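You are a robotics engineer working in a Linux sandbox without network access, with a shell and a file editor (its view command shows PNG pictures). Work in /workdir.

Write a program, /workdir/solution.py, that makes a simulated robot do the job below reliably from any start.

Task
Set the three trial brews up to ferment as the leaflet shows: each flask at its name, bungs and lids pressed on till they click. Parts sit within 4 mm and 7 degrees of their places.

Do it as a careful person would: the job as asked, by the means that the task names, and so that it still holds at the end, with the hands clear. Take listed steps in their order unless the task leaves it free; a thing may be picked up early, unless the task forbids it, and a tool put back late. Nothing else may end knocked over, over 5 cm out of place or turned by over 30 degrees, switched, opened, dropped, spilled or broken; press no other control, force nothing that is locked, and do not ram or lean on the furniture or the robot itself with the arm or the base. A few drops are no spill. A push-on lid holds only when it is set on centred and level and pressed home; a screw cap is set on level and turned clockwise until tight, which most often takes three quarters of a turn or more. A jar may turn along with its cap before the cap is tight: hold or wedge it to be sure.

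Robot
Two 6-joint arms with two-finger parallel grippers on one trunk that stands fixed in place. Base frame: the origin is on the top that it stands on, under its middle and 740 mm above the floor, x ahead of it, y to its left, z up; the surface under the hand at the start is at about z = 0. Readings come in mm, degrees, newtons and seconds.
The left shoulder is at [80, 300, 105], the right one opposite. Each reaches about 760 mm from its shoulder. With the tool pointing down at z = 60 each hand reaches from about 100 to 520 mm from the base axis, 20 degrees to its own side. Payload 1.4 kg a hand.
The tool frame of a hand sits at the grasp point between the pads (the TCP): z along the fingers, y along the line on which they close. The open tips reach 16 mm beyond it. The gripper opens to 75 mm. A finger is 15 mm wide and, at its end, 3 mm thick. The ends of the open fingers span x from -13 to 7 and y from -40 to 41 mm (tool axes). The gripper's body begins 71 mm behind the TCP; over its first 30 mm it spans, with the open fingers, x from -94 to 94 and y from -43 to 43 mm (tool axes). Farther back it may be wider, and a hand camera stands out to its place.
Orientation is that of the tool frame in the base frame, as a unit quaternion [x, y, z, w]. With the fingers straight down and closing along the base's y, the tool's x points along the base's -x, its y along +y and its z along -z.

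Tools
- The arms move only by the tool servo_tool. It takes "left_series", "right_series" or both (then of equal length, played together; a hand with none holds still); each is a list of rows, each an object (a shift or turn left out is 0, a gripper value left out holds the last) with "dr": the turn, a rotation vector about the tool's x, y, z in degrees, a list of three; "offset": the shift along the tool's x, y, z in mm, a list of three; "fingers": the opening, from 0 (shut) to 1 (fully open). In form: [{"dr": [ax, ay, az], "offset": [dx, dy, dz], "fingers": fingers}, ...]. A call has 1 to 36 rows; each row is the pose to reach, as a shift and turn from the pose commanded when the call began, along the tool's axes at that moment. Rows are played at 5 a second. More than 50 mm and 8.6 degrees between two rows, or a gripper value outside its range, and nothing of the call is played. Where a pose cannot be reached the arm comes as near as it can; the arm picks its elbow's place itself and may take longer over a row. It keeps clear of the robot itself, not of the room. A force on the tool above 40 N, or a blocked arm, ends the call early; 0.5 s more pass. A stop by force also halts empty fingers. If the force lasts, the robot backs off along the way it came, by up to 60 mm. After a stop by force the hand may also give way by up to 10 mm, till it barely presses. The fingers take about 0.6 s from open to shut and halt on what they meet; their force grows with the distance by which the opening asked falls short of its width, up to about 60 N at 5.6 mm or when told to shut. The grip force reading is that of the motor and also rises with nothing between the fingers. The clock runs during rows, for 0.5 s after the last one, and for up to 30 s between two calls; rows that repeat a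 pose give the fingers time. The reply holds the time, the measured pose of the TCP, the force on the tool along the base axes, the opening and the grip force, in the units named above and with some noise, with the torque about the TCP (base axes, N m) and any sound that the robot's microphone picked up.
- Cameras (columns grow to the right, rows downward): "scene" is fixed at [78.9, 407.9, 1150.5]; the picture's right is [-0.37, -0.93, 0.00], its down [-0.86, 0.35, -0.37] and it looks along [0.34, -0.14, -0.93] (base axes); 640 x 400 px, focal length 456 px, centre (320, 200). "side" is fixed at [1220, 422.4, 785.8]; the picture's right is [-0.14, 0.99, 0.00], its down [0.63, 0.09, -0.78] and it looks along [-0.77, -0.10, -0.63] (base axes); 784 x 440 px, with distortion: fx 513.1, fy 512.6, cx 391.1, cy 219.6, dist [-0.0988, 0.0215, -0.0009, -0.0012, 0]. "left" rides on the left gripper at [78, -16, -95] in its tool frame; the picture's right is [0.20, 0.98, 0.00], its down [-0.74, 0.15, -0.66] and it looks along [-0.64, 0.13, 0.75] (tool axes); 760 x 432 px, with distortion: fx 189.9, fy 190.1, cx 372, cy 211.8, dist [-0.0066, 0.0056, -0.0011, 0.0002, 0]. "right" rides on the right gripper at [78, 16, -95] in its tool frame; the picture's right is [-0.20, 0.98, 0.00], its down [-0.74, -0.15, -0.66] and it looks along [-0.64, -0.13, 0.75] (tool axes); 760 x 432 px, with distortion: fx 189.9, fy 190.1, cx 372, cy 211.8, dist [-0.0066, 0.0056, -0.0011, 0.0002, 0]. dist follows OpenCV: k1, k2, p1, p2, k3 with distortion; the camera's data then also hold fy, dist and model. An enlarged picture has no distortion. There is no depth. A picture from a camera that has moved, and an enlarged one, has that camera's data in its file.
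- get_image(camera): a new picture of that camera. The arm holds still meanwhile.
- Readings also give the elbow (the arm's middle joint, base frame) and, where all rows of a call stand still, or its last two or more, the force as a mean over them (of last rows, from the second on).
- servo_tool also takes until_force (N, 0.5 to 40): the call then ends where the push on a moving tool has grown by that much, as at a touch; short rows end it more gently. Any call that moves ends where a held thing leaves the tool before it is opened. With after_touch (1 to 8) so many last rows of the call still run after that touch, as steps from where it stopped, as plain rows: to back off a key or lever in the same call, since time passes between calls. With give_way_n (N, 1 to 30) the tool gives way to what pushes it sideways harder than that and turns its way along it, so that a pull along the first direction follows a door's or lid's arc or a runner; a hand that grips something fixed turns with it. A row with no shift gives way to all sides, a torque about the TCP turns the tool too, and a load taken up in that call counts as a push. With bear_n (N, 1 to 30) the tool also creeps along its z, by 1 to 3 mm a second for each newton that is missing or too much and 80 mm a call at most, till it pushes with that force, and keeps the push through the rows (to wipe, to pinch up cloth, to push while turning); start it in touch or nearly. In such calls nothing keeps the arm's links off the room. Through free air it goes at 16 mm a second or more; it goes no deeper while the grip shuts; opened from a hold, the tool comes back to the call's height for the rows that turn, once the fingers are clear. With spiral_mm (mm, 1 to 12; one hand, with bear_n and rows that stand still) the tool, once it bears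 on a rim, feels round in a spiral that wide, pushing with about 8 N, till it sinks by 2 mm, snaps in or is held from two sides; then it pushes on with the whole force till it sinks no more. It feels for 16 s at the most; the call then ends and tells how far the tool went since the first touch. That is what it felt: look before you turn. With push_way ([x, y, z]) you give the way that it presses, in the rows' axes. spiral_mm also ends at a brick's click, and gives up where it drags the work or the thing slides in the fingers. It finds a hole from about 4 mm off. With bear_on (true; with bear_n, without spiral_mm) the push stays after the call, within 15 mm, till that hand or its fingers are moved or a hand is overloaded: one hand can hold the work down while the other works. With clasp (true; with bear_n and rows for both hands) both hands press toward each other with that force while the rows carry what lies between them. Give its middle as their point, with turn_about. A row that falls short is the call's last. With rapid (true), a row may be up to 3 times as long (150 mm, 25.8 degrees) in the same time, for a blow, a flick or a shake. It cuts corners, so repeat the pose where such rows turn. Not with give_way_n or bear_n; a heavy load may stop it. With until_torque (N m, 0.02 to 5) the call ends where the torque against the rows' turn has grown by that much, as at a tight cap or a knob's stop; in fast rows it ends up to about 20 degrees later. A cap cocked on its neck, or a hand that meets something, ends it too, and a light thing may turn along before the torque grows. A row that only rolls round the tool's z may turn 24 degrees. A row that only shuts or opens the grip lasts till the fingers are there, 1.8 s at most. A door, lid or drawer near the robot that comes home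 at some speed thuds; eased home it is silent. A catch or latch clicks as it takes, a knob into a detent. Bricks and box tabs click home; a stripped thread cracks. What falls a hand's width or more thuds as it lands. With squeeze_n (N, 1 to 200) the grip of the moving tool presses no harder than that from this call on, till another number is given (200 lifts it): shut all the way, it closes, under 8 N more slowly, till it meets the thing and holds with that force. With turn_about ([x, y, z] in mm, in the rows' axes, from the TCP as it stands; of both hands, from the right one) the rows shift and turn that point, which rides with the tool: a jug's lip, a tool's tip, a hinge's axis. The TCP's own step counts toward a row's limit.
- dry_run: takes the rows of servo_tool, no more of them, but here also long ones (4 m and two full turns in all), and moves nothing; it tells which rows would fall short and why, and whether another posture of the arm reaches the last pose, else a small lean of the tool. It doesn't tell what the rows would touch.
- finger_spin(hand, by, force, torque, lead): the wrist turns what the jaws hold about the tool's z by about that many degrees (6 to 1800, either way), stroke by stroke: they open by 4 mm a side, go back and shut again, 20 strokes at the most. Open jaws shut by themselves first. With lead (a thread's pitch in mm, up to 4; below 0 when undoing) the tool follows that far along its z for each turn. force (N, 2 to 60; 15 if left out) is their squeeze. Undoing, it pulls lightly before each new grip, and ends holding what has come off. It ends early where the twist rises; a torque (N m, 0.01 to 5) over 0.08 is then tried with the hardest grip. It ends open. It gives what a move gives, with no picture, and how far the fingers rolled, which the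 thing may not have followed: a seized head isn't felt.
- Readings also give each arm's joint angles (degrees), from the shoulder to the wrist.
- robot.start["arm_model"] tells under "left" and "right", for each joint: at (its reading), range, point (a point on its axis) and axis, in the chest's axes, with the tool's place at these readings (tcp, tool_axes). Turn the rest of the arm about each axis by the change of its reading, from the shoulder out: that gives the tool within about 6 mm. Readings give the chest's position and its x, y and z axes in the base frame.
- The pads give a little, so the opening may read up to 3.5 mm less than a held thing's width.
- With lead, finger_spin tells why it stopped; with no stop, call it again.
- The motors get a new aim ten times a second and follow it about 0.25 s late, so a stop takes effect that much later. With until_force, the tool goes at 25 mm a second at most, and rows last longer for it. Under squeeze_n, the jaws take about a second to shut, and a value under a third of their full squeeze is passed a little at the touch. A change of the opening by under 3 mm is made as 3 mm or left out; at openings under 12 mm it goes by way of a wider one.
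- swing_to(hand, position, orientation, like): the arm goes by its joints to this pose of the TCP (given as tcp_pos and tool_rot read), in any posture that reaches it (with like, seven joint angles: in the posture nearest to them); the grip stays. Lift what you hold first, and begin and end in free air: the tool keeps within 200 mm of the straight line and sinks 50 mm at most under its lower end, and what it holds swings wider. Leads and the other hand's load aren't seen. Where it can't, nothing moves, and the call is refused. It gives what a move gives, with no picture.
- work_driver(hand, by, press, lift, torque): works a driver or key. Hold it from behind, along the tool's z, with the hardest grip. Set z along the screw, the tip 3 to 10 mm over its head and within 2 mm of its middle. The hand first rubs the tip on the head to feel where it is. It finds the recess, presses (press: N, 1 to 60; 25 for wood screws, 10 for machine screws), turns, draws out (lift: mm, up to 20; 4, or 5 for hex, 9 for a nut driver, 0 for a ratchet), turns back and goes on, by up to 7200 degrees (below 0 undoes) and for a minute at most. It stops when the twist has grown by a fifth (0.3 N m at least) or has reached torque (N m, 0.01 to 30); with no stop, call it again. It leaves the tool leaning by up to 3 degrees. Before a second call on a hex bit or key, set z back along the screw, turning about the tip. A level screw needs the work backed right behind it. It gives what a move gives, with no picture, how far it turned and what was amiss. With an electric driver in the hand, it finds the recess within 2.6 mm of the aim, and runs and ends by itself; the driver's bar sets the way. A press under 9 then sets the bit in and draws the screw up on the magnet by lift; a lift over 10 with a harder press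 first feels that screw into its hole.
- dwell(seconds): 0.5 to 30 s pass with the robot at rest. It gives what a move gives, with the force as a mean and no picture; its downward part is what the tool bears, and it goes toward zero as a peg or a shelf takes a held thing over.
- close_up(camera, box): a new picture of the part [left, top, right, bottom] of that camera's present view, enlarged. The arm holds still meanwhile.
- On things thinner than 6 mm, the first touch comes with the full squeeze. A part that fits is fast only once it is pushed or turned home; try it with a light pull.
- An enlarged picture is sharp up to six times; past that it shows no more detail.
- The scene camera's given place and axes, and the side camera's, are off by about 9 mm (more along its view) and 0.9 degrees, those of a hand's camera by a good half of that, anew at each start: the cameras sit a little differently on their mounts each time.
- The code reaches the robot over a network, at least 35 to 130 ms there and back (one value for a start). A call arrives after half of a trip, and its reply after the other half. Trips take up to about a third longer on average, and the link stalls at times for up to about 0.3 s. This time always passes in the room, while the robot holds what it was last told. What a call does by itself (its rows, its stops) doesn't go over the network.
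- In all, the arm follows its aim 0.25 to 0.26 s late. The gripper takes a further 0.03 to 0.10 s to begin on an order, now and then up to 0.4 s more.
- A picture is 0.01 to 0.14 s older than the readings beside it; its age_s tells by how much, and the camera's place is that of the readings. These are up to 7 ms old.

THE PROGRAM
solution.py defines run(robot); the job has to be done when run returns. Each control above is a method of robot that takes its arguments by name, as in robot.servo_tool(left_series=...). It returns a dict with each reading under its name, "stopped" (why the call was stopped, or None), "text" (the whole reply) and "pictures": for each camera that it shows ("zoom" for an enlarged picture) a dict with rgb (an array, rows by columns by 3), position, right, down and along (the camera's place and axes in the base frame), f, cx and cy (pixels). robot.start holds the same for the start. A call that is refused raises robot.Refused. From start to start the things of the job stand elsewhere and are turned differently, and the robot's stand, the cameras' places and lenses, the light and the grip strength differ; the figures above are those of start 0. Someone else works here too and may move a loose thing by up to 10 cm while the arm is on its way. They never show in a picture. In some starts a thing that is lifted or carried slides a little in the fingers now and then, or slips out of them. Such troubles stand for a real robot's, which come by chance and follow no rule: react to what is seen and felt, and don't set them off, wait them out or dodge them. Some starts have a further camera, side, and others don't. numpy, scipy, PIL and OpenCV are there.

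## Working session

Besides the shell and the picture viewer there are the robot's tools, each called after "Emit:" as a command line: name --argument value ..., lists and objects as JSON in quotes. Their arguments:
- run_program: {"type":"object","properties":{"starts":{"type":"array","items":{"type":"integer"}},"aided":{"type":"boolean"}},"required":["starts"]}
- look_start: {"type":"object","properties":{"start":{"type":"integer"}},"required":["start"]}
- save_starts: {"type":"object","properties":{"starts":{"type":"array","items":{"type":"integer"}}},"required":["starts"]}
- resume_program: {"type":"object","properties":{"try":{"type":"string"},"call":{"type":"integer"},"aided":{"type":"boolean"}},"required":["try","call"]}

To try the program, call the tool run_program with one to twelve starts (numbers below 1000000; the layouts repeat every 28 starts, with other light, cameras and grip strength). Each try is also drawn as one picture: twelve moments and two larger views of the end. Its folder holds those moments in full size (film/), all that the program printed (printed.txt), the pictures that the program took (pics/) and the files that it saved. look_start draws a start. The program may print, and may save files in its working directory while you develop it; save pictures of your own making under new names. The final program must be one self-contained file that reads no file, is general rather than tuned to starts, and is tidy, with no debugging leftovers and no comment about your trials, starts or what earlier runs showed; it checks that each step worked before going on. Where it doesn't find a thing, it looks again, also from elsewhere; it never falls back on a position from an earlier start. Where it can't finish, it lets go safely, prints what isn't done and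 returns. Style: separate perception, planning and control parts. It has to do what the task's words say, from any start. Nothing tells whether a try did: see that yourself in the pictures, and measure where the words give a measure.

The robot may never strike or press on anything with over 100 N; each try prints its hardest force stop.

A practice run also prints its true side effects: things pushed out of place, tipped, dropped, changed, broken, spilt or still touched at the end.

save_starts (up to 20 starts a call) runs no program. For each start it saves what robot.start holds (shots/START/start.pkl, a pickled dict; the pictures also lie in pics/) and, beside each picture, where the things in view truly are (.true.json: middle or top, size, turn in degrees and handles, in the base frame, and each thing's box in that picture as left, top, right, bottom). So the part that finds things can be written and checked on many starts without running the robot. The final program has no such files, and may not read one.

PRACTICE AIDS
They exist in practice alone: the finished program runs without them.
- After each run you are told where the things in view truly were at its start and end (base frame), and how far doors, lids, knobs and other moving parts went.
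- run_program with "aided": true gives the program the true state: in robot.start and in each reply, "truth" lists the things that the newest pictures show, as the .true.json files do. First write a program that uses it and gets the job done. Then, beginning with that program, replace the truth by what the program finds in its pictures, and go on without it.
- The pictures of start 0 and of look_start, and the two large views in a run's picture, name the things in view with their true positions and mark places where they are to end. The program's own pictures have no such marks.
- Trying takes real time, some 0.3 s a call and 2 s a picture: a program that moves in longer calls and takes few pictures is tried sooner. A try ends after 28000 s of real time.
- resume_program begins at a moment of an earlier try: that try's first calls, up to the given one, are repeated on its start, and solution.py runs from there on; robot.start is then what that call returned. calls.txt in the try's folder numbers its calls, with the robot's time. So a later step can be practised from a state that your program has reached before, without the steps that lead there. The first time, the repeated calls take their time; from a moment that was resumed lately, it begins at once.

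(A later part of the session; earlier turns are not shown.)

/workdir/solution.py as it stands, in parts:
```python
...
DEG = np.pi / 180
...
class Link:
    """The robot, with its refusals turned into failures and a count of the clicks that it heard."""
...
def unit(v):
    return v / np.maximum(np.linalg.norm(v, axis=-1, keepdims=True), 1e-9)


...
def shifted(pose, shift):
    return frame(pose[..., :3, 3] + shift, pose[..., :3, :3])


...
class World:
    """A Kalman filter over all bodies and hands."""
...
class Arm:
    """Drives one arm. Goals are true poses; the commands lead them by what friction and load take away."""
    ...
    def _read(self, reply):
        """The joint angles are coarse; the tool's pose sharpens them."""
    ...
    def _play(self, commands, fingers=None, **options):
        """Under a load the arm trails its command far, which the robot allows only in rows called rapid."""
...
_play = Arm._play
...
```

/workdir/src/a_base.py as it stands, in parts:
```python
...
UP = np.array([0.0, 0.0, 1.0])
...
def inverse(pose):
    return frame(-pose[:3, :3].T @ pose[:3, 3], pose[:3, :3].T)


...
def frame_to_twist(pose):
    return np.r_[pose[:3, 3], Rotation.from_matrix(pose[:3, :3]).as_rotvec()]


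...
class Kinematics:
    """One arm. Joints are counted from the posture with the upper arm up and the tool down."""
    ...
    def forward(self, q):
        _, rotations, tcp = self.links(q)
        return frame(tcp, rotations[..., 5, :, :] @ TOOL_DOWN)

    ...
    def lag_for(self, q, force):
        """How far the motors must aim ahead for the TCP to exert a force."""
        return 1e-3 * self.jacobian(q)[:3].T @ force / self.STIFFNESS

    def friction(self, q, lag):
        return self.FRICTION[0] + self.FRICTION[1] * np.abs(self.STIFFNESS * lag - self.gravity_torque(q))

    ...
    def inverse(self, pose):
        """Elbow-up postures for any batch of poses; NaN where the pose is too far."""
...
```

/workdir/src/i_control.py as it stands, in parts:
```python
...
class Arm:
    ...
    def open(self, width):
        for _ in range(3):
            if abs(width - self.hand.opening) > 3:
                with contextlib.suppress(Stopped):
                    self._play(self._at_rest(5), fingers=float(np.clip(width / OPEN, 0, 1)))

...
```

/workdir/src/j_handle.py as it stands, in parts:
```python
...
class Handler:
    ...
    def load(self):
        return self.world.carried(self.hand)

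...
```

Emit:
run_program --starts '[1,3,4,5,7,9,12,14]' --aided true

```text
start 1: the program ran to its end; ended at 108 s after 146 calls; force stops 0; side effects: none; picture: runs/050_start1/film.png
truly, at the start (base frame, mm): flask stand middle [235.0, 326.0, 12.0], turned -88.0 degrees; cider flask middle [120.0, 626.0, 78.0], turned -104.0 degrees; plum wine flask middle [316.0, 729.0, 78.0], turned -102.0 degrees; ginger beer flask middle [162.0, 760.0, 78.0], turned -121.0 degrees; catch jar middle [264.0, 616.0, 58.0], turned -59.0 degrees; airlock cup middle [451.0, 165.0, 52.0], turned -95.0 degrees; airlock float middle [83.0, 119.0, 15.0], turned -122.0 degrees; airlock cup middle [444.0, 95.0, 52.0], turned -95.0 degrees; airlock float middle [193.0, 58.0, 15.0], turned -62.0 degrees; blow-off tube middle [484.0, 16.0, 88.0], turned 175.0 degrees; bored bung middle [338.0, 67.0, 14.0], turned -100.0 degrees; bored bung middle [259.0, 32.0, 14.0], turned -93.0 degrees; bored bung middle [131.0, 48.0, 14.0], turned -55.0 degrees; airlock lid middle [117.0, -46.0, 6.0], turned -103.0 degrees; airlock lid middle [127.0, -108.0, 6.0], turned -90.0 degrees; leaflet middle [573.0, 441.0, 133.0], turned -102.0 degrees
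truly, at the end (base frame, mm): flask stand middle [235.0, 326.0, 12.0], turned -88.0 degrees; cider flask middle [120.0, 626.0, 78.0], turned -104.0 degrees; plum wine flask middle [316.0, 729.0, 78.0], turned -102.0 degrees; ginger beer flask middle [162.0, 760.0, 78.0], turned -121.0 degrees; catch jar middle [264.0, 616.0, 58.0], turned -59.0 degrees; airlock cup middle [451.0, 165.0, 52.0], turned -95.0 degrees; airlock float middle [83.0, 119.0, 15.0], turned -122.0 degrees; airlock cup middle [444.0, 95.0, 52.0], turned -95.0 degrees; airlock float middle [193.0, 58.0, 15.0], turned -62.0 degrees; blow-off tube middle [484.0, 16.0, 88.0], turned 175.0 degrees; bored bung middle [338.0, 67.0, 14.0], turned -100.0 degrees; bored bung middle [259.0, 32.0, 14.0], turned -93.0 degrees; bored bung middle [131.0, 48.0, 14.0], turned -55.0 degrees; airlock lid middle [117.0, -46.0, 6.0], turned -103.0 degrees; airlock lid middle [127.0, -108.0, 6.0], turned -90.0 degrees; pressing plate middle [219.0, -787.0, 20.0], turned -90.0 degrees
Stopped, because not found: cider. Not in place: water (water), ginger (ginger), plum (plum), cider (cider), bung (ginger), bung (plum), bung (cider), cup (plum), cup (cider), float (plum), float (cider), lid (plum), lid (cider), tube (ginger).
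CI -159,-110,-8 PL -360,89,-8 GI -501,-64,-8 WA -444,33,-8 TUBE 210,232,-54/t1
placed 0 calls 146 sim 107 real 178 wait 156 ['144 survey: not found: cider']

start 3: the program ran to its end; ended at 669 s after 541 calls; force stops 0; side effects: none; picture: runs/050_start3/film.png
truly, at the start (base frame, mm): flask stand middle [403.0, 304.0, 12.0], turned -132.0 degrees; cider flask middle [598.0, 512.0, 78.0], turned -131.0 degrees; plum wine flask middle [778.0, 423.0, 78.0], turned -121.0 degrees; ginger beer flask middle [702.0, 560.0, 78.0], turned -157.0 degrees; catch jar middle [603.0, 233.0, 58.0], turned -141.0 degrees; airlock cup middle [389.0, 55.0, 52.0], turned -125.0 degrees; airlock float middle [188.0, 180.0, 15.0], turned -149.0 degrees; airlock cup middle [349.0, -3.0, 52.0], turned -125.0 degrees; airlock float middle [131.0, 245.0, 15.0], turned -123.0 degrees; blow-off tube middle [345.0, -91.0, 88.0], turned 145.0 degrees; bored bung middle [255.0, 80.0, 14.0], turned -149.0 degrees; bored bung middle [205.0, 19.0, 14.0], turned -136.0 degrees; bored bung middle [118.0, -38.0, 14.0], turned -137.0 degrees; airlock lid middle [58.0, 96.0, 6.0], turned -126.0 degrees; airlock lid middle [126.0, 59.0, 6.0], turned -144.0 degrees; airlock holder middle [346.0, -7.0, 35.0], turned -125.0 degrees
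truly, at the end (base frame, mm): flask stand middle [403.0, 304.0, 12.0], turned -132.0 degrees; cider flask middle [503.0, 407.0, 86.0], turned -154.0 degrees; plum wine flask middle [434.0, 330.0, 86.0], turned -153.0 degrees; ginger beer flask middle [364.0, 254.0, 86.0], turned -179.0 degrees; catch jar middle [301.0, 185.0, 66.0], turned -157.0 degrees; airlock cup middle [502.0, 407.0, 196.0], turned -77.0 degrees; airlock float middle [435.0, 331.0, 203.0], turned -151.0 degrees; airlock cup middle [435.0, 330.0, 195.0], turned 0.0 degrees; airlock float middle [131.0, 245.0, 15.0], turned -123.0 degrees; blow-off tube middle [344.0, -91.0, 88.0], turned 145.0 degrees; bored bung middle [364.0, 254.0, 161.0], turned -89.0 degrees; bored bung middle [434.0, 330.0, 161.0], turned -63.0 degrees; bored bung middle [502.0, 408.0, 162.0], turned -48.0 degrees; airlock lid middle [58.0, 96.0, 6.0], turned -126.0 degrees; airlock lid middle [126.0, 59.0, 6.0], turned -144.0 degrees; airlock holder middle [346.0, -6.0, 35.0], turned -125.0 degrees
survey 46 shift [0. 2.] []
Stopped, because no arm can bring the float to its place. Not in place: float (cider), lid (plum), lid (cider), tube (ginger).
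CI 2,-1,0 b1,-2,1/t2 c2,-1,1/t2 PL 0,0,0 b0,0,0 c-1,0,0 GI -2,-2,0 b-2,-2,0 WA 2,-2,0 TUBE 224,214,-54/t1
own ci -0.2,0.1 pl -0.7,0.1 gi -0.6,-0.7 wa 1.5,-0.9
placed 10 calls 541 sim 669 real 836 wait 762 ['157 glide: stopped in row 10 (left hand): the arm was blocked; the commanded pose', '537 come_in: out of reach, approached as far as the arm can: row 5 (row 5: the arm ', '539 choose: no arm can bring the float to its place', '539 choose: no arm can bring the float to its place', '539 choose: no arm can bring the float to its place', '539 choose: no arm can bring the float to its place', '539 choose: no arm can bring the float to its place', '539 choose: no arm can bring the float to its place']

start 4: the program ran to its end; ended at 256 s after 220 calls; force stops 0; side effects: tb flask is still touched; picture: runs/050_start4/film.png
truly, at the start (base frame, mm): flask stand middle [422.0, 279.0, 12.0], turned -139.0 degrees; cider flask middle [503.0, 597.0, 78.0], turned -121.0 degrees; plum wine flask middle [802.0, 369.0, 78.0], turned -110.0 degrees; ginger beer flask middle [646.0, 568.0, 78.0], turned -148.0 degrees; catch jar middle [688.0, 423.0, 58.0], turned -167.0 degrees; airlock cup middle [388.0, -49.0, 52.0], turned -163.0 degrees; airlock float middle [234.0, 262.0, 15.0], turned -157.0 degrees; airlock cup middle [322.0, -69.0, 52.0], turned -163.0 degrees; airlock float middle [174.0, 46.0, 15.0], turned -134.0 degrees; blow-off tube middle [264.0, -137.0, 88.0], turned 107.0 degrees; bored bung middle [396.0, 78.0, 14.0], turned -165.0 degrees; bored bung middle [257.0, 73.0, 14.0], turned -105.0 degrees; bored bung middle [142.0, -4.0, 14.0], turned -130.0 degrees; airlock lid middle [104.0, 110.0, 6.0], turned -133.0 degrees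; airlock lid middle [-7.0, 102.0, 6.0], turned -146.0 degrees; airlock holder middle [317.0, -71.0, 35.0], turned -163.0 degrees
truly, at the end (base frame, mm): flask stand middle [422.0, 279.0, 12.0], turned -139.0 degrees; cider flask middle [503.0, 597.0, 78.0], turned -121.0 degrees; plum wine flask middle [164.0, 597.0, 259.0], turned -49.0 degrees; ginger beer flask middle [375.0, 231.0, 86.0], turned 176.0 degrees; catch jar middle [307.0, 172.0, 66.0], turned 148.0 degrees; airlock cup middle [388.0, -49.0, 52.0], turned -163.0 degrees; airlock float middle [234.0, 262.0, 15.0], turned -157.0 degrees; airlock cup middle [322.0, -69.0, 52.0], turned -163.0 degrees; airlock float middle [174.0, 46.0, 15.0], turned -134.0 degrees; blow-off tube middle [264.0, -137.0, 88.0], turned 107.0 degrees; bored bung middle [396.0, 78.0, 14.0], turned -165.0 degrees; bored bung middle [257.0, 73.0, 14.0], turned -105.0 degrees; bored bung middle [142.0, -4.0, 14.0], turned -130.0 degrees; airlock lid middle [104.0, 110.0, 6.0], turned -133.0 degrees; airlock lid middle [-7.0, 102.0, 6.0], turned -146.0 degrees; airlock holder middle [317.0, -71.0, 35.0], turned -163.0 degrees
survey 75 shift [-4. -4.] []
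Stopped, because stopped in row 6 (left hand): the arm was blocked; the commanded pose is now the measured one. Not in place: plum (plum), cider (cider), bung (ginger), bung (plum), bung (cider), cup (plum), cup (cider), float (plum), float (cider), lid (plum), lid (cider), tube (ginger).
CI -125,-193,-8 PL 26,-415,174/t8 GI 2,-1,0 WA 2,-1,0 TUBE 283,204,-54/t1
own gi 1.6,0.8 wa 2.4,-1.7
placed 2 calls 220 sim 256 real 334 wait 301 ['179 glide: stopped in row 11 (left hand): the arm was blocked; the commanded pose', '180 glide: stopped in row 12 (left hand): the arm was blocked; the commanded pose', '181 recover: stopped in row 11 (left hand): the arm was blocked; the commanded pose', '185 put: stopped in row 7 (left hand): the arm was blocked; the commanded pose ', '189 put: stopped in row 6 (left hand): the arm was blocked; the commanded pose ', '193 put: stopped in row 6 (left hand): the arm was blocked; the commanded pose ', '197 put: stopped in row 6 (left hand): the arm was blocked; the commanded pose ', '201 put: stopped in row 6 (left hand): the arm was blocked; the commanded pose ']

start 5: the program ran to its end; ended at 869 s after 743 calls; force stops 0; side effects: none; picture: runs/050_start5/film.png
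truly, at the start (base frame, mm): flask stand middle [396.0, 206.0, 12.0], turned -130.0 degrees; cider flask middle [571.0, 471.0, 78.0], turned -146.0 degrees; plum wine flask middle [724.0, 412.0, 78.0], turned -110.0 degrees; ginger beer flask middle [651.0, 568.0, 78.0], turned -127.0 degrees; catch jar middle [584.0, 229.0, 58.0], turned -140.0 degrees; airlock cup middle [338.0, -74.0, 52.0], turned -141.0 degrees; airlock float middle [173.0, 232.0, 15.0], turned -128.0 degrees; airlock cup middle [284.0, -118.0, 52.0], turned -141.0 degrees; airlock float middle [153.0, 147.0, 15.0], turned -101.0 degrees; blow-off tube middle [259.0, -198.0, 88.0], turned 134.0 degrees; bored bung middle [258.0, -22.0, 14.0], turned -147.0 degrees; bored bung middle [190.0, -42.0, 14.0], turned -135.0 degrees; bored bung middle [164.0, -107.0, 14.0], turned -155.0 degrees; airlock lid middle [55.0, 119.0, 6.0], turned -106.0 degrees; airlock lid middle [100.0, 48.0, 6.0], turned -96.0 degrees; airlock holder middle [280.0, -121.0, 35.0], turned -141.0 degrees
truly, at the end (base frame, mm): flask stand middle [396.0, 206.0, 12.0], turned -130.0 degrees; cider flask middle [491.0, 314.0, 86.0], turned -175.0 degrees; plum wine flask middle [424.0, 233.0, 86.0], turned -146.0 degrees; ginger beer flask middle [358.0, 152.0, 86.0], turned -173.0 degrees; catch jar middle [300.0, 82.0, 66.0], turned -177.0 degrees; airlock cup middle [424.0, 233.0, 195.0], turned -44.0 degrees; airlock float middle [490.0, 316.0, 203.0], turned -142.0 degrees; airlock cup middle [491.0, 313.0, 195.0], turned -52.0 degrees; airlock float middle [424.0, 233.0, 203.0], turned 14.0 degrees; blow-off tube middle [331.0, 119.0, 141.0], turned -130.0 degrees; bored bung middle [491.0, 314.0, 161.0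], turned -85.0 degrees; bored bung middle [424.0, 233.0, 161.0], turned -56.0 degrees; bored bung middle [358.0, 152.0, 162.0], turned -83.0 degrees; airlock lid middle [491.0, 313.0, 235.0], turned 76.0 degrees; airlock lid middle [424.0, 233.0, 235.0], turned 27.0 degrees; airlock holder middle [278.0, -117.0, 35.0], turned -142.0 degrees
survey 53 shift [-6.  4.] []
CI 1,-3,0 b1,-3,0 c2,-2,0 l2,-2,0 PL 1,-2,0 b1,-2,0 c1,-2,0 l1,-2,0 GI 1,0,0 b1,0,1 WA 2,0,0 TUBE 0,0,-1/t4
own ci 1.6,-1.1 pl 1.1,-1.2 gi 0.3,-1.2 wa 1.6,-0.5
placed 14 calls 743 sim 869 real 1136 wait 1042 []

start 7: the program ran to its end; ended at 164 s after 157 calls; force stops 0; side effects: tb flask is still touched; picture: runs/050_start7/film.png
truly, at the start (base frame, mm): flask stand middle [423.0, 269.0, 12.0], turned -139.0 degrees; cider flask middle [617.0, 469.0, 78.0], turned -120.0 degrees; plum wine flask middle [785.0, 401.0, 78.0], turned -116.0 degrees; ginger beer flask middle [745.0, 582.0, 78.0], turned -157.0 degrees; catch jar middle [675.0, 251.0, 58.0], turned -143.0 degrees; airlock cup middle [389.0, 19.0, 52.0], turned -113.0 degrees; airlock float middle [174.0, 215.0, 15.0], turned -165.0 degrees; airlock cup middle [362.0, -46.0, 52.0], turned -113.0 degrees; airlock float middle [149.0, 122.0, 15.0], turned -172.0 degrees; blow-off tube middle [377.0, -133.0, 88.0], turned 157.0 degrees; bored bung middle [290.0, 61.0, 14.0], turned -127.0 degrees; bored bung middle [206.0, -10.0, 14.0], turned -111.0 degrees; bored bung middle [164.0, -111.0, 14.0], turned -125.0 degrees; airlock lid middle [232.0, 111.0, 6.0], turned -114.0 degrees; airlock lid middle [156.0, 40.0, 6.0], turned -144.0 degrees; airlock holder middle [360.0, -50.0, 35.0], turned -113.0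 degrees
truly, at the end (base frame, mm): flask stand middle [423.0, 269.0, 12.0], turned -139.0 degrees; cider flask middle [617.0, 469.0, 78.0], turned -120.0 degrees; plum wine flask middle [785.0, 401.0, 78.0], turned -116.0 degrees; ginger beer flask middle [166.0, 590.0, 261.0], turned -99.0 degrees; catch jar middle [308.0, 163.0, 66.0], turned -161.0 degrees; airlock cup middle [389.0, 19.0, 52.0], turned -113.0 degrees; airlock float middle [174.0, 215.0, 15.0], turned -165.0 degrees; airlock cup middle [362.0, -46.0, 52.0], turned -113.0 degrees; airlock float middle [149.0, 122.0, 15.0], turned -172.0 degrees; blow-off tube middle [377.0, -133.0, 88.0], turned 157.0 degrees; bored bung middle [290.0, 61.0, 14.0], turned -127.0 degrees; bored bung middle [206.0, -10.0, 14.0], turned -111.0 degrees; bored bung middle [164.0, -111.0, 14.0], turned -125.0 degrees; airlock lid middle [232.0, 111.0, 6.0], turned -114.0 degrees; airlock lid middle [156.0, 40.0, 6.0], turned -144.0 degrees; airlock holder middle [360.0, -50.0, 35.0], turned -113.0 degrees
survey 54 shift [-2.  0.] []
Stopped, because stopped in row 6 (left hand): the arm was blocked; the commanded pose is now the measured one. Not in place: ginger (ginger), plum (plum), cider (cider), bung (ginger), bung (plum), bung (cider), cup (plum), cup (cider), float (plum), float (cider), lid (plum), lid (cider), tube (ginger).
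CI -133,-30,-8 PL -320,132,-8 GI -82,-417,176/t7 WA 1,-1,0 TUBE 190,267,-54/t1
own wa 1.3,-0.5
placed 1 calls 157 sim 164 real 221 wait 198 ['112 glide: stopped in row 11 (left hand): the arm was blocked; the commanded pose', '113 glide: stopped in row 12 (left hand): the arm was blocked; the commanded pose', '114 recover: stopped in row 11 (left hand): the arm was blocked; the commanded pose', '118 put: stopped in row 7 (left hand): the arm was blocked; the commanded pose ', '122 put: stopped in row 6 (left hand): the arm was blocked; the commanded pose ', '126 put: stopped in row 6 (left hand): the arm was blocked; the commanded pose ', '130 put: stopped in row 7 (left hand): the arm was blocked; the commanded pose ', '134 put: stopped in row 6 (left hand): the arm was blocked; the commanded pose ']

start 9: the program ran to its end; ended at 282 s after 241 calls; force stops 0; side effects: tb flask is still touched; picture: runs/050_start9/film.png
truly, at the start (base frame, mm): flask stand middle [451.0, 250.0, 12.0], turned -146.0 degrees; cider flask middle [589.0, 533.0, 78.0], turned -108.0 degrees; plum wine flask middle [784.0, 385.0, 78.0], turned -134.0 degrees; ginger beer flask middle [732.0, 520.0, 78.0], turned -124.0 degrees; catch jar middle [652.0, 429.0, 58.0], turned -151.0 degrees; airlock cup middle [435.0, 26.0, 52.0], turned -128.0 degrees; airlock float middle [228.0, 206.0, 15.0], turned -133.0 degrees; airlock cup middle [392.0, -29.0, 52.0], turned -128.0 degrees; airlock float middle [135.0, 124.0, 15.0], turned -109.0 degrees; blow-off tube middle [383.0, -117.0, 88.0], turned 142.0 degrees; bored bung middle [279.0, 47.0, 14.0], turned -130.0 degrees; bored bung middle [232.0, -10.0, 14.0], turned -126.0 degrees; bored bung middle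 [194.0, -86.0, 14.0], turned -155.0 degrees; airlock lid middle [139.0, 34.0, 6.0], turned -121.0 degrees; airlock lid middle [68.0, 71.0, 6.0], turned -129.0 degrees; airlock holder middle [389.0, -33.0, 35.0], turned -128.0 degrees
truly, at the end (base frame, mm): flask stand middle [451.0, 250.0, 12.0], turned -146.0 degrees; cider flask middle [589.0, 533.0, 78.0], turned -108.0 degrees; plum wine flask middle [136.0, 500.0, 245.0], turned -72.0 degrees; ginger beer flask middle [402.0, 210.0, 86.0], turned 174.0 degrees; catch jar middle [325.0, 158.0, 66.0], turned 164.0 degrees; airlock cup middle [435.0, 26.0, 52.0], turned -128.0 degrees; airlock float middle [228.0, 206.0, 15.0], turned -133.0 degrees; airlock cup middle [392.0, -29.0, 52.0], turned -128.0 degrees; airlock float middle [135.0, 124.0, 15.0], turned -109.0 degrees; blow-off tube middle [383.0, -117.0, 88.0], turned 142.0 degrees; bored bung middle [279.0, 47.0, 14.0], turned -130.0 degrees; bored bung middle [232.0, -10.0, 14.0], turned -126.0 degrees; bored bung middle [194.0, -86.0, 14.0], turned -155.0 degrees; airlock lid middle [139.0, 34.0, 6.0], turned -121.0 degrees; airlock lid middle [68.0, 71.0, 6.0], turned -129.0 degrees; airlock holder middle [389.0, -33.0, 35.0], turned -128.0 degrees
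survey 46 shift [-9. -0.] []
Stopped, because stopped in row 6 (left hand): the arm was blocked; the commanded pose is now the measured one. Not in place: plum (plum), cider (cider), bung (ginger), bung (plum), bung (cider), cup (plum), cup (cider), float (plum), float (cider), lid (plum), lid (cider), tube (ginger).
CI -128,-163,-8 PL 161,-389,160/t6 GI -2,0,0 WA 1,0,0 TUBE 153,260,-54/t1
own gi -1.1,-0.8 wa 1.8,-0.9
placed 2 calls 241 sim 282 real 353 wait 323 ['106 glide: stopped in row 10 (left hand): the arm was blocked; the commanded pose', '107 glide: stopped in row 11 (left hand): the arm was blocked; the commanded pose', '165 glide: stopped in row 10 (left hand): the arm was blocked; the commanded pose', '166 glide: stopped in row 12 (left hand): the arm was blocked; the commanded pose', '167 recover: stopped in row 12 (left hand): the arm was blocked; the commanded pose', '203 glide: stopped in row 11 (left hand): the arm was blocked; the commanded pose', '204 glide: stopped in row 12 (left hand): the arm was blocked; the commanded pose', '205 recover: stopped in row 11 (left hand): the arm was blocked; the commanded pose']

start 12: the program ran to its end; ended at 999 s after 807 calls; force stops 0; side effects: none; picture: runs/050_start12/film.png
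truly, at the start (base frame, mm): flask stand middle [428.0, 236.0, 12.0], turned -136.0 degrees; cider flask middle [642.0, 435.0, 78.0], turned -135.0 degrees; plum wine flask middle [763.0, 335.0, 78.0], turned -118.0 degrees; ginger beer flask middle [758.0, 487.0, 78.0], turned -97.0 degrees; catch jar middle [559.0, 199.0, 58.0], turned -173.0 degrees; airlock cup middle [347.0, -10.0, 52.0], turned -103.0 degrees; airlock float middle [182.0, 109.0, 15.0], turned -130.0 degrees; airlock cup middle [331.0, -78.0, 52.0], turned -103.0 degrees; airlock float middle [85.0, 99.0, 15.0], turned -123.0 degrees; blow-off tube middle [360.0, -162.0, 88.0], turned 167.0 degrees; bored bung middle [230.0, 13.0, 14.0], turned -161.0 degrees; bored bung middle [179.0, -35.0, 14.0], turned -142.0 degrees; bored bung middle [131.0, -120.0, 14.0], turned -137.0 degrees; airlock lid middle [105.0, -15.0, 6.0], turned -105.0 degrees; airlock lid middle [25.0, -111.0, 6.0], turned -118.0 degrees; airlock holder middle [330.0, -83.0, 35.0], turned -103.0 degrees
truly, at the end (base frame, mm): flask stand middle [428.0, 236.0, 12.0], turned -136.0 degrees; cider flask middle [534.0, 332.0, 86.0], turned -143.0 degrees; plum wine flask middle [459.0, 258.0, 86.0], turned 158.0 degrees; ginger beer flask middle [384.0, 188.0, 86.0], turned -83.0 degrees; catch jar middle [319.0, 123.0, 66.0], turned 163.0 degrees; airlock cup middle [459.0, 259.0, 195.0], turned -52.0 degrees; airlock float middle [457.0, 259.0, 203.0], turned -41.0 degrees; airlock cup middle [534.0, 330.0, 196.0], turned -41.0 degrees; airlock float middle [534.0, 327.0, 204.0], turned 4.0 degrees; blow-off tube middle [353.0, 158.0, 142.0], turned -136.0 degrees; bored bung middle [532.0, 333.0, 162.0], turned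 -128.0 degrees; bored bung middle [459.0, 258.0, 161.0], turned -112.0 degrees; bored bung middle [384.0, 188.0, 161.0], turned -83.0 degrees; airlock lid middle [459.0, 259.0, 235.0], turned 58.0 degrees; airlock lid middle [535.0, 327.0, 236.0], turned 55.0 degrees
survey 51 shift [-9. -4.] []
CI 2,-1,0 b3,-4,1/t5 c3,0,1/t5 l5,3,1/t5 PL 2,0,0 b2,0,0 c2,-1,0 l2,-1,0 GI 0,-2,0 b0,-2,0 WA 2,0,0 TUBE -1,-2,0/t3
own ci 1.5,-1.0 pl 1.8,-0.3 gi -1.2,-1.7 wa 1.7,-0.4
placed 14 calls 807 sim 999 real 1223 wait 1127 ['105 glide: stopped in row 9 (left hand): the arm was blocked; the commanded pose ', '106 glide: stopped in row 11 (left hand): the arm was blocked; the commanded pose', '107 recover: stopped in row 10 (left hand): the arm was blocked; the commanded pose', '138 glide: stopped in row 9 (left hand): the arm was blocked; the commanded pose ']

start 14: the program ran to its end; ended at 923 s after 767 calls; force stops 0; side effects: none; picture: runs/050_start14/film.png
truly, at the start (base frame, mm): flask stand middle [431.0, 266.0, 12.0], turned -135.0 degrees; cider flask middle [484.0, 526.0, 78.0], turned -112.0 degrees; plum wine flask middle [620.0, 511.0, 78.0], turned -125.0 degrees; ginger beer flask middle [793.0, 542.0, 78.0], turned -123.0 degrees; catch jar middle [682.0, 307.0, 58.0], turned -109.0 degrees; airlock cup middle [327.0, 6.0, 52.0], turned -140.0 degrees; airlock float middle [211.0, 236.0, 15.0], turned -132.0 degrees; airlock cup middle [274.0, -40.0, 52.0], turned -140.0 degrees; airlock float middle [202.0, 133.0, 15.0], turned -116.0 degrees; blow-off tube middle [247.0, -124.0, 88.0], turned 130.0 degrees; bored bung middle [235.0, 90.0, 14.0], turned -134.0 degrees; bored bung middle [172.0, 30.0, 14.0], turned -139.0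 degrees; bored bung middle [135.0, -57.0, 14.0], turned -156.0 degrees; airlock lid middle [49.0, 113.0, 6.0], turned -121.0 degrees; airlock lid middle [125.0, 82.0, 6.0], turned -169.0 degrees; airlock holder middle [270.0, -43.0, 35.0], turned -140.0 degrees
truly, at the end (base frame, mm): flask stand middle [431.0, 266.0, 12.0], turned -135.0 degrees; cider flask middle [537.0, 364.0, 86.0], turned -144.0 degrees; plum wine flask middle [462.0, 290.0, 86.0], turned -138.0 degrees; ginger beer flask middle [388.0, 215.0, 86.0], turned 161.0 degrees; catch jar middle [323.0, 153.0, 66.0], turned -142.0 degrees; airlock cup middle [537.0, 364.0, 195.0], turned -82.0 degrees; airlock float middle [534.0, 364.0, 203.0], turned -45.0 degrees; airlock cup middle [462.0, 290.0, 195.0], turned -9.0 degrees; airlock float middle [459.0, 288.0, 203.0], turned -106.0 degrees; blow-off tube middle [358.0, 186.0, 140.0], turned -136.0 degrees; bored bung middle [462.0, 290.0, 161.0], turned -48.0 degrees; bored bung middle [388.0, 215.0, 161.0], turned -109.0 degrees; bored bung middle [537.0, 364.0, 161.0], turned -54.0 degrees; airlock lid middle [537.0, 364.0, 235.0], turned 59.0 degrees; airlock lid middle [462.0, 290.0, 235.0], turned -136.0 degrees; airlock holder middle [269.0, -42.0, 35.0], turned -140.0 degrees
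survey 55 shift [-1. -7.] []
CI 1,0,0 b1,0,0 c1,0,0 l1,0,0 PL 1,-1,0 b1,-1,0 c1,-1,0 l1,-1,0 GI 1,0,0 b1,0,0 WA 1,-2,0 TUBE -1,-1,-2/t5
own ci 0.5,-0.6 pl 1.3,-1.3 gi 0.4,-0.1 wa 1.7,-1.1
placed 14 calls 767 sim 923 real 1192 wait 1099 ['115 glide: stopped in row 10 (left hand): the arm was blocked; the commanded pose', '116 glide: stopped in row 12 (left hand): the arm was blocked; the commanded pose', '117 recover: stopped in row 14 (left hand): the arm was blocked; the commanded pose']
```

```bash
cd /workdir; awk '/^ *\[10[0-9]/,/^ *\[12[3-9]/' runs/050_start7/log.txt | cut -c1-150 | grep -v round | sed -n '1,34p'; python3 - <<'EOF'
import pickle,numpy as np
np.set_printoptions(precision=1,suppress=True,linewidth=200)
M=pickle.load(open('runs/050_start7/moves.pkl','rb'))
for m in M:
    if 105<=m['n']<=125: print(m['n'],m['by'],m['push'],'read',np.degrees(m['read']),'lead',np.degrees(m['cmds'][-1]-m['read']))
EOF
grep -n "^11[0-4]" runs/050_start7/calls.txt | cut -c1-200
```

```text
  [104] left ginger 43/50 at [746.8 582.5   0.1] tilt 0.1
  [105] glide miss [-1.1  0.9 -4.8] z 154.1
  [106] come_in miss [ 0.5 -1.4 -2.8] z 140.3
  [107] left ginger 49/48 at [745.8 582.8   0.1] tilt 0.1
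  [108] come_in miss [ 0.  -0.2 -1.3] z 141.7
  [109] left ginger 48/49 at [745.7 583.    0.1] tilt 0.1
  [110] shut 37.6 45.1
  [111] left ginger 48/49 at [141.4   1.5   0.3] tilt 0.7 w 37.6
  !! 112 ['stopped in row 11 (left hand): the arm was blocked; the commanded pose is now the measured one']
  FAIL glide stopped in row 11 (left hand): the arm was blocked; the commanded pose is now the measured one
 [112 t114] recover stopped in row 11 (left hand): the arm was blocked; the commanded pose is now the measured one
  !! 113 ['stopped in row 12 (left hand): the arm was blocked; the commanded pose is now the measured one']
  FAIL glide stopped in row 12 (left hand): the arm was blocked; the commanded pose is now the measured one
  !! 114 ['stopped in row 11 (left hand): the arm was blocked; the commanded pose is now the measured one']
  FAIL recover stopped in row 11 (left hand): the arm was blocked; the commanded pose is now the measured one
[114 t120] recover stopped in row 11 (left hand): the arm was blocked; the commanded pose is now the measured one
leaving 0.58 h12/p90
[115 t121] put L on bench
 leaving 0.58 h12/p90
 !! 118 ['stopped in row 7 (left hand): the arm was blocked; the commanded pose is now the measured one']
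 true [('flask', [735, 580, 80], -156, 5)]
 FAIL put stopped in row 7 (left hand): the arm was blocked; the commanded pose is now the measured one
[118 t124] recover stopped in row 7 (left hand): the arm was blocked; the commanded pose is now the measured one
leaving 0.58 h12/p90
[119 t125] put L on bench
 leaving 0.58 h12/p90
 !! 122 ['stopped in row 6 (left hand): the arm was blocked; the commanded pose is now the measured one']
 true [('flask', [734, 576, 80], -156, 5)]
 FAIL put stopped in row 6 (left hand): the arm was blocked; the commanded pose is now the measured one
[122 t128] recover stopped in row 6 (left hand): the arm was blocked; the commanded pose is now the measured one
leaving 0.5 h12/p90
[123 t128] put L on bench
105 follow_postures [0. 0. 0.] read [  25.5   61.   -39.4 -113.2  -14.     1.7] lead [-0.3  1.  -0.  -0.2  0.5  0.1]
106 come_in [0. 0. 0.] read [  25.3   62.5  -39.  -115.2  -13.5    1.8] lead [ 0.4  1.   0.4 -0.6  0.2  0.4]
108 come_in [0. 0. 0.] read [  25.6   62.5  -39.2 -115.1  -13.7    1.9] lead [ 0.3  0.9  0.4 -0.6  0.3  0.2]
110 shut [0. 0. 0.] read [  25.5   62.4  -39.1 -115.1  -13.8    2. ] lead [ 0.1 -0.   0.  -0.  -0.1  0.1]
110:110 110.1 s servo_tool
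111:111 110.2 s close_up
112:112 113.6 s servo_tool
113:113 117.0 s servo_tool
114:114 120.3 s servo_tool
```

```bash
cd /workdir && cat tools/x20.py | cut -c1-240; cat > tools/t57.py <<'EOF'
exec(open('/workdir/tools/dev.py').read())
np.set_printoptions(precision=1)
k=Kinematics('left')
for f in sorted(glob.glob('runs/050*/moves.pkl')):
    M=pickle.load(open(f,'rb')); L=[]
    for m in M:
        if m['side']=='left' and m['push'][2]>3:
            a,b=k.forward(m['read']),k.forward(m['cmds'][-1]); t=frame_to_twist(inverse(a)@b)
            L.append((np.linalg.norm(t[:3]),np.degrees(np.linalg.norm(t[3:])),*np.degrees(m['cmds'][-1]-m['read'])[1:4],m['n'],np.linalg.norm((k.forward(m['before'])-a)[:3,3])))
    if L: L=np.array(L); print(f[5:16],L[np.argsort(-L[:,0])[:3]].round(1).tolist())
q=np.radians([25.5,62.4,-39.1,-115.1,-13.8,2]); lag=k.lag_for(q,5.6*UP); lag+=np.sign(lag)*k.friction(q,lag)*np.array([0,1,1,1,0,0]); t=frame_to_twist(inverse(k.forward(q))@k.forward(q+lag)); print(np.degrees(lag),np.linalg.norm(t[:3]),np.degrees(np.linalg.norm(t[3:])))
EOF
python3 tools/t57.py; cat runs/04[678]*/printed.txt | cut -c1-200 | head -40
```

```text
def run(robot):
    np.set_printoptions(precision=1, suppress=True, linewidth=200)
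    link=Link(robot); W=World(); A=Arm(link,W,'left'); K=A.kinematics; h=A.hand; h.errors[:]=0
    q0=h.read.copy(); P=K.forward(q0); out=open('log.txt','w')
    def go(tag,dz,force,rows,rep,**o):
        q=K.inverse(shifted(P,dz*UP)); c=q+K.lag_for(q,force*UP); z=lambda q:K.forward(q)[2,3].round(1); z0,c0=z(h.read),z(h.command); t=link.robot.dwell(seconds=.5)['time_s'] if 0 else 0
        try: A._play(np.vstack([np.linspace(h.command,c,rows+1)[1:]]+[c]*rep),**o); r='ok'
        except Stopped as e: r=str(e)[8:50]
        print(tag,dz,force,rows,rep,o,r,'z',z0,z(h.read),'cmd',c0,z(c),np.degrees(c-h.read)[1:4],file=out); return r=='ok'
    def reset(): go('-',0,0,4,1)
    go('rapid',0,5.6,4,0,rapid=True); reset()
    go('until',0,5.6,4,0,until_force=40); reset()
    go('pre',0,4.5,4,0); go('small',0,5.1,1,0); go('small',0,5.6,1,0); reset()
    go('lift',30,6.3,9,0) and go('still',30,6.3,3,0) and go('still',30,6.3,10,0) and go('-3',27,6.3,3,0) and go('+3',30,6.3,3,0) and go('+3',33,6.3,3,0) and go('+6',39,6.3,3,0) and go('+6',45,6.3,3,0)
050_start12 [[82.6, 12.1, -2.6, -2.9, -6.7, 186.0, 22.6], [74.0, 11.2, -1.7, -3.4, -6.1, 188.0, 11.2], [64.6, 11.4, -1.7, -2.7, -7.0, 111.0, 6.5]]
050_start14 [[50.9, 9.6, -2.6, -1.4, -5.6, 190.0, 205.6], [49.3, 8.3, -1.2, -3.0, -4.1, 187.0, 26.8], [45.9, 10.5, -2.2, -1.1, -7.5, 120.0, 369.3]]
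050_start3/ [[86.2, 12.0, -4.4, -2.3, -5.6, 108.0, 22.5], [86.1, 10.5, -1.9, -5.8, -2.8, 158.0, 46.8], [74.8, 11.1, -3.2, -3.0, -4.9, 106.0, 14.5]]
050_start4/ [[60.6, 11.2, -1.8, -2.7, -6.7, 219.0, 699.2], [59.9, 9.6, -1.5, -2.9, -5.2, 134.0, 25.6], [45.9, 8.8, -2.2, -1.7, -5.0, 137.0, 367.0]]
050_start5/ [[76.9, 11.6, -2.0, -3.5, -6.0, 151.0, 28.2], [59.1, 9.6, -1.6, -2.8, -5.2, 108.0, 24.8], [55.1, 10.3, -2.6, -1.2, -6.5, 154.0, 274.7]]
050_start7/ [[60.6, 11.4, -1.7, -2.7, -7.0, 156.0, 602.4]]
050_start9/ [[74.0, 12.2, -2.1, -1.1, -8.9, 175.0, 27.2], [73.9, 12.2, -2.2, -1.0, -9.0, 177.0, 6.0], [73.0, 12.0, -1.9, -1.5, -8.6, 179.0, 1.9]]
[ 0.  -4.2 -2.7 -8.5  0.   0. ] 111.06415768900926 15.354749407348846
a z 147.3 lead [-0.  -1.5 -0.9 -4.   0.  -0. ] [-44.5   0.3   1.6]
b stopped in row 3 (left wanted lead [ 0.  -2.9 -2.  -7.8  0.  -0. ]
    z 145.3 lead [0. 0. 0. 0. 0. 0.] [0. 0. 0.]
c stopped in row 6 (left wanted lead [ 0.2 -3.8 -3.7 -8.3 -0.1  0.1]
    z 146.8 lead [0. 0. 0. 0. 0. 0.] [0. 0. 0.]
hold stopped in row 14 (lef wanted lead [ 0.  -3.8 -3.9 -8.   0.   0.1]
    z 146.5 lead [0. 0. 0. 0. 0. 0.] [0. 0. 0.]
slow stopped in row 14 (lef wanted lead [ 0.  -3.5 -5.5 -9.   0.1  0.1]
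    z 147.1 lead [0. 0. 0. 0. 0. 0.] [0. 0. 0.]
more z 201.8 lead [ 0.  -2.2 -6.3 -3.7  0.  -0. ] [-97.4   0.6  -0.5]
numpy/linalg/_linalg.py:2431: RuntimeWarning: invalid value encountered in det
  r = _umath_linalg.det(a, signature=signature)
Traceback (most recent call last):
  File "solution.py", line 2655, in run
    go('a',0,3,3); go('b',0,5.6,3); go('c',30,5.6,6); go('hold',30,5.6,14); go('slow',45,5.6,14); go('more',45,7,14); go('fast',90,7,4); go('down',45,5.6,14); go('down',0,5.6,14)
                                                                                                                      ~~^^^^^^^^^^^^^^^
  File "solution.py", line 2653, in go
    try: A._play(np.linspace(h.command,c,rows+1)[1:]); show(tag)
         ~~~~~~~^^^^^^^^^^^^^^^^^^^^^^^^^^^^^^^^^^^^^
  File "solution.py", line 2075, in _play
    for (a, b), length in zip(itertools.pairwise(path), self._row_lengths(path))])
                                                        ~~~~~~~~~~~~~~~~~^^^^^^
  File "solution.py", line 2069, in _row_lengths
    turns = Rotation.from_matrix(tools[:-1, :3, :3].transpose(0, 2, 1) @ tools[1:, :3, :3]).magnitude()
            ~~~~~~~~~~~~~~~~~~~~^^^^^^^^^^^^^^^^^^^^^^^^^^^^^^^^^^^^^^^^^^^^^^^^^^^^^^^^^^^
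  File "scipy/spatial/transform/_rotation.pyx", line 1159, in scipy.spatial.transform._rotation.Rotation.from_matrix
numpy.linalg.LinAlgError: SVD did not converge
```

```bash
cd /workdir && cat runs/047*/log.txt runs/048*/log.txt | cut -c1-170; grep -n -A12 "take L plum" runs/050_start3/log.txt | head -0; sed -n '/^ *\[15[5-9]/p' runs/050_start3/log.txt | cut -c1-140; grep -B1 -A6 '!! 157' runs/050_start3/log.txt | cut -c1-140|head -3
```

```text
a 0 3 3 1 ok z 145.2 146.9 cmd 145.2 191.7 [-1.6 -0.9 -4. ]
b 0 5.6 3 1 in row 4  z 146.9 145.0 cmd 191.7 232.2 [-3.  -1.9 -7.7]
c 0 0 3 1 ok z 145.0 145.0 cmd 145.0 145.2 [-0.1  0.1 -0. ]
d 0 5.6 4 1 in row 5  z 145.0 145.1 cmd 145.2 232.2 [-3.  -2.  -7.5]
e 0 0 3 1 ok z 145.1 145.0 cmd 145.1 145.2 [-0.  -0.   0.2]
f 0 2 3 0 ok z 145.0 147.3 cmd 145.2 176.2 [-0.9 -0.8 -2.5]
f 0 4 3 0 ok z 147.3 148.0 cmd 176.2 207.3 [-2.  -1.4 -5.1]
f 0 5 3 0 ok z 148.0 149.2 cmd 207.3 222.8 [-2.4 -1.8 -6.4]
f 0 5.6 3 0 in row 3  z 149.2 145.4 cmd 222.8 232.2 [-2.9 -2.  -7.6]
g 0 0 3 1 ok z 145.4 145.4 cmd 145.4 145.2 [ 0.  -0.   0.1]
h 0 2 3 1 ok z 145.4 146.8 cmd 145.2 176.2 [-1.  -0.7 -2.5]
h 0 4 3 1 ok z 146.8 148.0 cmd 176.2 207.3 [-2.  -1.5 -5. ]
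h 0 5 3 1 in row 4  z 148.0 145.3 cmd 207.3 222.8 [-2.6 -1.9 -6.7]
h 0 6 3 1 in row 4  z 145.3 145.3 cmd 145.3 238.4 [-3.1 -2.2 -8.1]
h 0 7 3 1 in row 4  z 145.3 145.4 cmd 145.3 253.9 [-3.6 -2.7 -9.5]
i 20 7 3 1 in row 4  z 145.4 145.7 cmd 145.4 273.9 [-4.3 -4.7 -7.8]
i 30 7 3 1 in row 7  z 145.7 146.3 cmd 145.7 283.9 [-3.8 -6.  -8.8]
i 34 7 3 1 in row 7  z 146.3 146.9 cmd 146.3 287.9 [-3.2 -7.1 -9.3]
i 38 7 3 1 in row 7  z 146.9 152.8 cmd 146.9 291.8 [-1.8 -9.5 -8.2]
j 42 7 3 0 in row 6  z 152.8 180.7 cmd 152.8 295.8 [  0.4 -11.7  -4.5]
j 46 7 3 0 in row 3  z 180.7 178.7 cmd 180.7 299.8 [ -0.7 -10.6  -5.1]
j 36 7 3 0 in row 3  z 178.7 153.5 cmd 178.7 289.9 [-2.3 -9.4 -6.4]
j 30 7 3 0 ok z 153.5 243.2 cmd 153.5 283.9 [ 1.9 -8.9  3.1]
k 0 0 12 1 ok z 243.2 146.2 cmd 283.9 145.2 [-0.3  0.4  0.3]
rapid 0 5.6 4 0 {'rapid': True} ok z 145.2 148.1 cmd 145.2 232.2 [-2.9 -1.9 -7.3]
- 0 0 4 1 {} ok z 148.1 144.9 cmd 232.2 145.2 [-0.1 -0.   0.2]
until 0 5.6 4 0 {'until_force': 40} in row 4 (left hand): the arm was blocked; z 144.9 145.1 cmd 145.2 232.2 [-2.9 -2.  -7.6]
- 0 0 4 1 {} ok z 145.1 145.0 cmd 145.1 145.2 [-0.  -0.   0.1]
pre 0 4.5 4 0 {} ok z 145.0 148.9 cmd 145.2 215.1 [-2.2 -1.7 -5.7]
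small 0 5.1 1 0 {} in row 1 (left hand): the arm was blocked; z 148.9 145.3 cmd 215.1 224.4 [-2.7 -1.9 -6.8]
small 0 5.6 1 0 {} in row 2 (left hand): the arm was blocked; z 145.3 145.3 cmd 145.3 232.2 [-2.9 -2.1 -7.4]
- 0 0 4 1 {} ok z 145.3 145.4 cmd 145.3 145.2 [-0.  -0.1  0.3]
lift 30 6.3 9 0 {} in row 9 (left hand): the arm was blocked; z 145.4 146.7 cmd 145.2 273.0 [ -4.2  -3.4 -10.4]
  [155] shut 37.7 53.1
  [156] left plum 53/53 at [142.7   0.1  -0. ] tilt 0.1 w 37.7
 [157 t179] recover stopped in row 10 (left hand): the arm was blocked; the commanded pose is now the measured one
  [158] glide miss [-1.  -1.4  2.3] z 189.8
 [159 t182] put L on stand
  [156] left plum 53/53 at [142.7   0.1  -0. ] tilt 0.1 w 37.7
  !! 157 ['stopped in row 10 (left hand): the arm was blocked; the commanded pose is now the measured one']
  FAIL glide stopped in row 10 (left hand): the arm was blocked; the commanded pose is now the measured one
```

```bash
cd /workdir && cat > tools/t57.py <<'EOF'
exec(open('/workdir/tools/dev.py').read())
np.set_printoptions(precision=0)
k=Kinematics('left')
def ld(a,b): t=frame_to_twist(inverse(k.forward(a))@k.forward(b)); return np.linalg.norm(t[:3]),np.degrees(np.linalg.norm(t[3:]))
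for f in sorted(glob.glob('runs/050*/moves.pkl'))[1:4]:
    M=pickle.load(open(f,'rb')); L=[]
    for m in M:
        if m['side']=='left' and m['push'][2]<-3:
            L.append((m['push'][2],*ld(m['read'],m['cmds'][-1]),*ld(m['before'],m['cmds'][0]),*np.degrees(m['cmds'][-1]-m['read'])[1:4],m['n']))
    if L: L=np.array(L); print(f[5:16],L[np.argsort(-L[:,1])[:4]].round().astype(int).tolist())
EOF
python3 tools/t57.py; grep -h "bear -2[5-9]" runs/050_start14/log.txt | head -3;  grep -h "^ *\[1[0-9][0-9]\] bear 0" runs/050_start14/log.txt | head -3
```

```text
050_start12 [[-31, 123, 31, 118, 30, 6, 8, 17, 323], [-29, 118, 30, 114, 29, 6, 7, 16, 321], [-28, 114, 29, 108, 27, 6, 7, 15, 319], [-20, 110, 26, 83, 19, 7, 5, 14, 723]]
050_start14 [[-20, 122, 27, 92, 20, 6, 6, 16, 702], [-15, 91, 20, 73, 16, 4, 4, 12, 700], [-20, 80, 19, 63, 15, 4, 5, 11, 317], [-20, 79, 20, 60, 15, 5, 4, 11, 656]]
050_start3/ [[-28, 116, 29, 112, 28, 6, 7, 16, 341], [-27, 113, 28, 83, 20, 7, 7, 14, 339], [-20, 84, 20, 68, 16, 5, 5, 10, 337], [-20, 68, 16, 50, 12, 4, 4, 8, 336]]
  [133] bear 0.0 [358.7 449.7 142.5] F [1.6, 0.8, -2.1]
   [170] bear 0.0 [390.6 212.3 153.6] F [-0.2, 0.8, -1.6]
```

```bash
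cd /workdir && cat > tools/x21.py <<'EOF'
def run(robot):
    np.set_printoptions(precision=1, suppress=True, linewidth=200)
    link=Link(robot); W=World(); A=Arm(link,W,'left'); K=A.kinematics; h=A.hand; h.errors[:]=0
    q0=h.read.copy(); P=K.forward(q0); rad=unit((P[:3,3]-K.base)*(1,1,0))
    def ld(a,b): t=frame_to_twist(inverse(K.forward(a))@K.forward(b)); return round(np.linalg.norm(t[:3])),round(np.degrees(np.linalg.norm(t[3:])),1)
    def go(tag,dz,dr,force,rows,rep,rapid=True):
        q=K.inverse(shifted(P,dz*UP-dr*rad)); c=q+K.lag_for(q,force*UP); z=lambda q:K.forward(q)[2,3].round(); z0=z(h.read); A.push=UP*rapid; r0=h.read.copy()
        try: A._play(np.vstack([np.linspace(h.command,c,rows+1)[1:]]+[c]*rep)); r='ok'
        except Stopped as e: r=str(e)[8:18]
        print(tag,dz,dr,force,rows,rep,rapid,r,'z',z0,z(h.read),'lead',ld(h.read,c),ld(r0,c),'F',robot.dwell(seconds=.5)['left_force'] if r=='ok' else ''); return r=='ok'
    def reset(): go('-',0,0,0,4,1)
    for f in (4.5,5,5.5,6): 
        if not go('ramp',0,0,f,3,1): break
    reset()
    if go('lift',50,10,6.5,5,0): go('still',50,10,6.5,3,0) and go('+3',53,10,6.5,3,0) and go('in',53,60,6.5,8,1) and go('norapid',56,60,6.5,3,1,False)
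    reset()
    if go('liftin',60,120,6.5,10,1): go('out',60,80,6.5,6,1) and go('out',60,40,6.5,6,1) and go('out',50,10,6.5,6,1)
EOF
cat src/[a-y]_*.py tools/x21.py > solution.py
```

```text
(no output)
```

Emit:
resume_program --try "runs/050_start7" --call 111

```text
start 7: the program ran to its end; ended at 125 s after 9 calls; force stops 0; side effects: tb flask is still touched; tb flask does not stay where it was left; picture: runs/051_start7/film.png
truly, at the start (base frame, mm): flask stand middle [423.0, 269.0, 12.0], turned -139.0 degrees; cider flask middle [617.0, 469.0, 78.0], turned -120.0 degrees; plum wine flask middle [785.0, 401.0, 78.0], turned -116.0 degrees; ginger beer flask middle [745.0, 582.0, 78.0], turned -157.0 degrees; catch jar middle [675.0, 251.0, 58.0], turned -143.0 degrees; airlock cup middle [389.0, 19.0, 52.0], turned -113.0 degrees; airlock float middle [174.0, 215.0, 15.0], turned -165.0 degrees; airlock cup middle [362.0, -46.0, 52.0], turned -113.0 degrees; airlock float middle [149.0, 122.0, 15.0], turned -172.0 degrees; blow-off tube middle [377.0, -133.0, 88.0], turned 157.0 degrees; bored bung middle [290.0, 61.0, 14.0], turned -127.0 degrees; bored bung middle [206.0, -10.0, 14.0], turned -111.0 degrees; bored bung middle [164.0, -111.0, 14.0], turned -125.0 degrees; airlock lid middle [232.0, 111.0, 6.0], turned -114.0 degrees; airlock lid middle [156.0, 40.0, 6.0], turned -144.0 degrees; airlock holder middle [360.0, -50.0, 35.0], turned -113.0 degrees
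truly, at the end (base frame, mm): flask stand middle [423.0, 269.0, 12.0], turned -139.0 degrees; cider flask middle [614.0, 463.0, 78.0], turned -114.0 degrees; plum wine flask middle [785.0, 401.0, 78.0], turned -116.0 degrees; ginger beer flask middle [626.0, 534.0, 108.0], turned -157.0 degrees; catch jar middle [308.0, 163.0, 66.0], turned -161.0 degrees; airlock cup middle [389.0, 19.0, 52.0], turned -113.0 degrees; airlock float middle [174.0, 215.0, 15.0], turned -165.0 degrees; airlock cup middle [362.0, -46.0, 52.0], turned -113.0 degrees; airlock float middle [149.0, 122.0, 15.0], turned -172.0 degrees; blow-off tube middle [377.0, -133.0, 88.0], turned 157.0 degrees; bored bung middle [290.0, 61.0, 14.0], turned -127.0 degrees; bored bung middle [206.0, -10.0, 14.0], turned -111.0 degrees; bored bung middle [164.0, -111.0, 14.0], turned -125.0 degrees; airlock lid middle [232.0, 111.0, 6.0], turned -114.0 degrees; airlock lid middle [156.0, 40.0, 6.0], turned -144.0 degrees; airlock holder middle [360.0, -50.0, 35.0], turned -113.0 degrees
ramp 0 0 4.5 3 1 True ok z 150.0 152.0 lead (65, np.float64(9.6)) (68, np.float64(10.0)) F [-1.4, -1.3, -4.1]
ramp 0 0 5 3 1 True in row 4 ( z 152.0 150.0 lead (75, np.float64(11.1)) (73, np.float64(10.7)) F 
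- 0 0 0 4 1 True ok z 150.0 150.0 lead (0, np.float64(0.0)) (0, np.float64(0.0)) F [1.2, 0.8, -0.9]
lift 50 10 6.5 5 0 True in row 5 ( z 150.0 153.0 lead (143, np.float64(20.6)) (148, np.float64(14.4)) F 
- 0 0 0 4 1 True ok z 153.0 151.0 lead (2, np.float64(0.2)) (13, np.float64(6.2)) F [-6.7, -3.8, -2.9]
liftin 60 120 6.5 10 1 True in row 11  z 151.0 182.0 lead (112, np.float64(16.2)) (188, np.float64(14.0)) F
```

```bash
cd /workdir && cat > tools/x21.py <<'EOF'
def run(robot):
    link=Link(robot); W=World(); A=Arm(link,W,'left'); K=A.kinematics; h=A.hand; h.errors[:]=0
    q0=h.read.copy(); P=K.forward(q0)
    def ld(a,b): t=frame_to_twist(inverse(K.forward(a))@K.forward(b)); return round(np.linalg.norm(t[:3]))
    def go(tag,force,rows,rep,wig=0,right=0,**o):
        c=q0+K.lag_for(q0,force*UP); path=np.vstack([np.linspace(h.command,c,rows+1)[1:]]+[c+np.eye(6)[5]*wig*DEG*(-1)**k for k in range(rep)])
        R=[{"offset":t[:3].tolist(),"dr":np.degrees(t[3:]).tolist()} for t in (frame_to_twist(inverse(K.forward(h.command))@T) for T in K.forward(path))]
        if right: o['right_series']=[{'offset':[0,5.*(-1)**k,0]} for k in range(len(R))]
        r=robot.servo_tool(left_series=R,**o); A._read(r); h.command=h.read if r['stopped'] else path[-1]
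        if tag!='-': print(tag,force,rows,rep,(r['stopped'] or 'ok')[8:18] or 'ok','lead',ld(h.read,c),r['left_force'])
    def reset(): go('-',0,4,1)
    go('plain',5.6,4,0); reset()
    go('rapid',5.6,4,0,rapid=True); reset()
    go('long',5.6,3,10); reset()
    go('longrapid',5.6,3,10,rapid=True); reset()
    go('giveway',5.6,3,3,give_way_n=30); reset()
    go('both',5.6,3,4,right=1); reset()
    go('wiggle',5.6,3,4,wig=2); reset()
    go('wigglerapid',5.6,3,4,wig=2,rapid=True); reset()
    go('torque',5.6,3,3,until_torque=5); reset()
    go('down',-5.6,3,3); go('down',-7,3,3); go('down',-9,3,3); reset()
EOF
cat src/[a-y]_*.py tools/x21.py > solution.py
```

```text
(no output)
```

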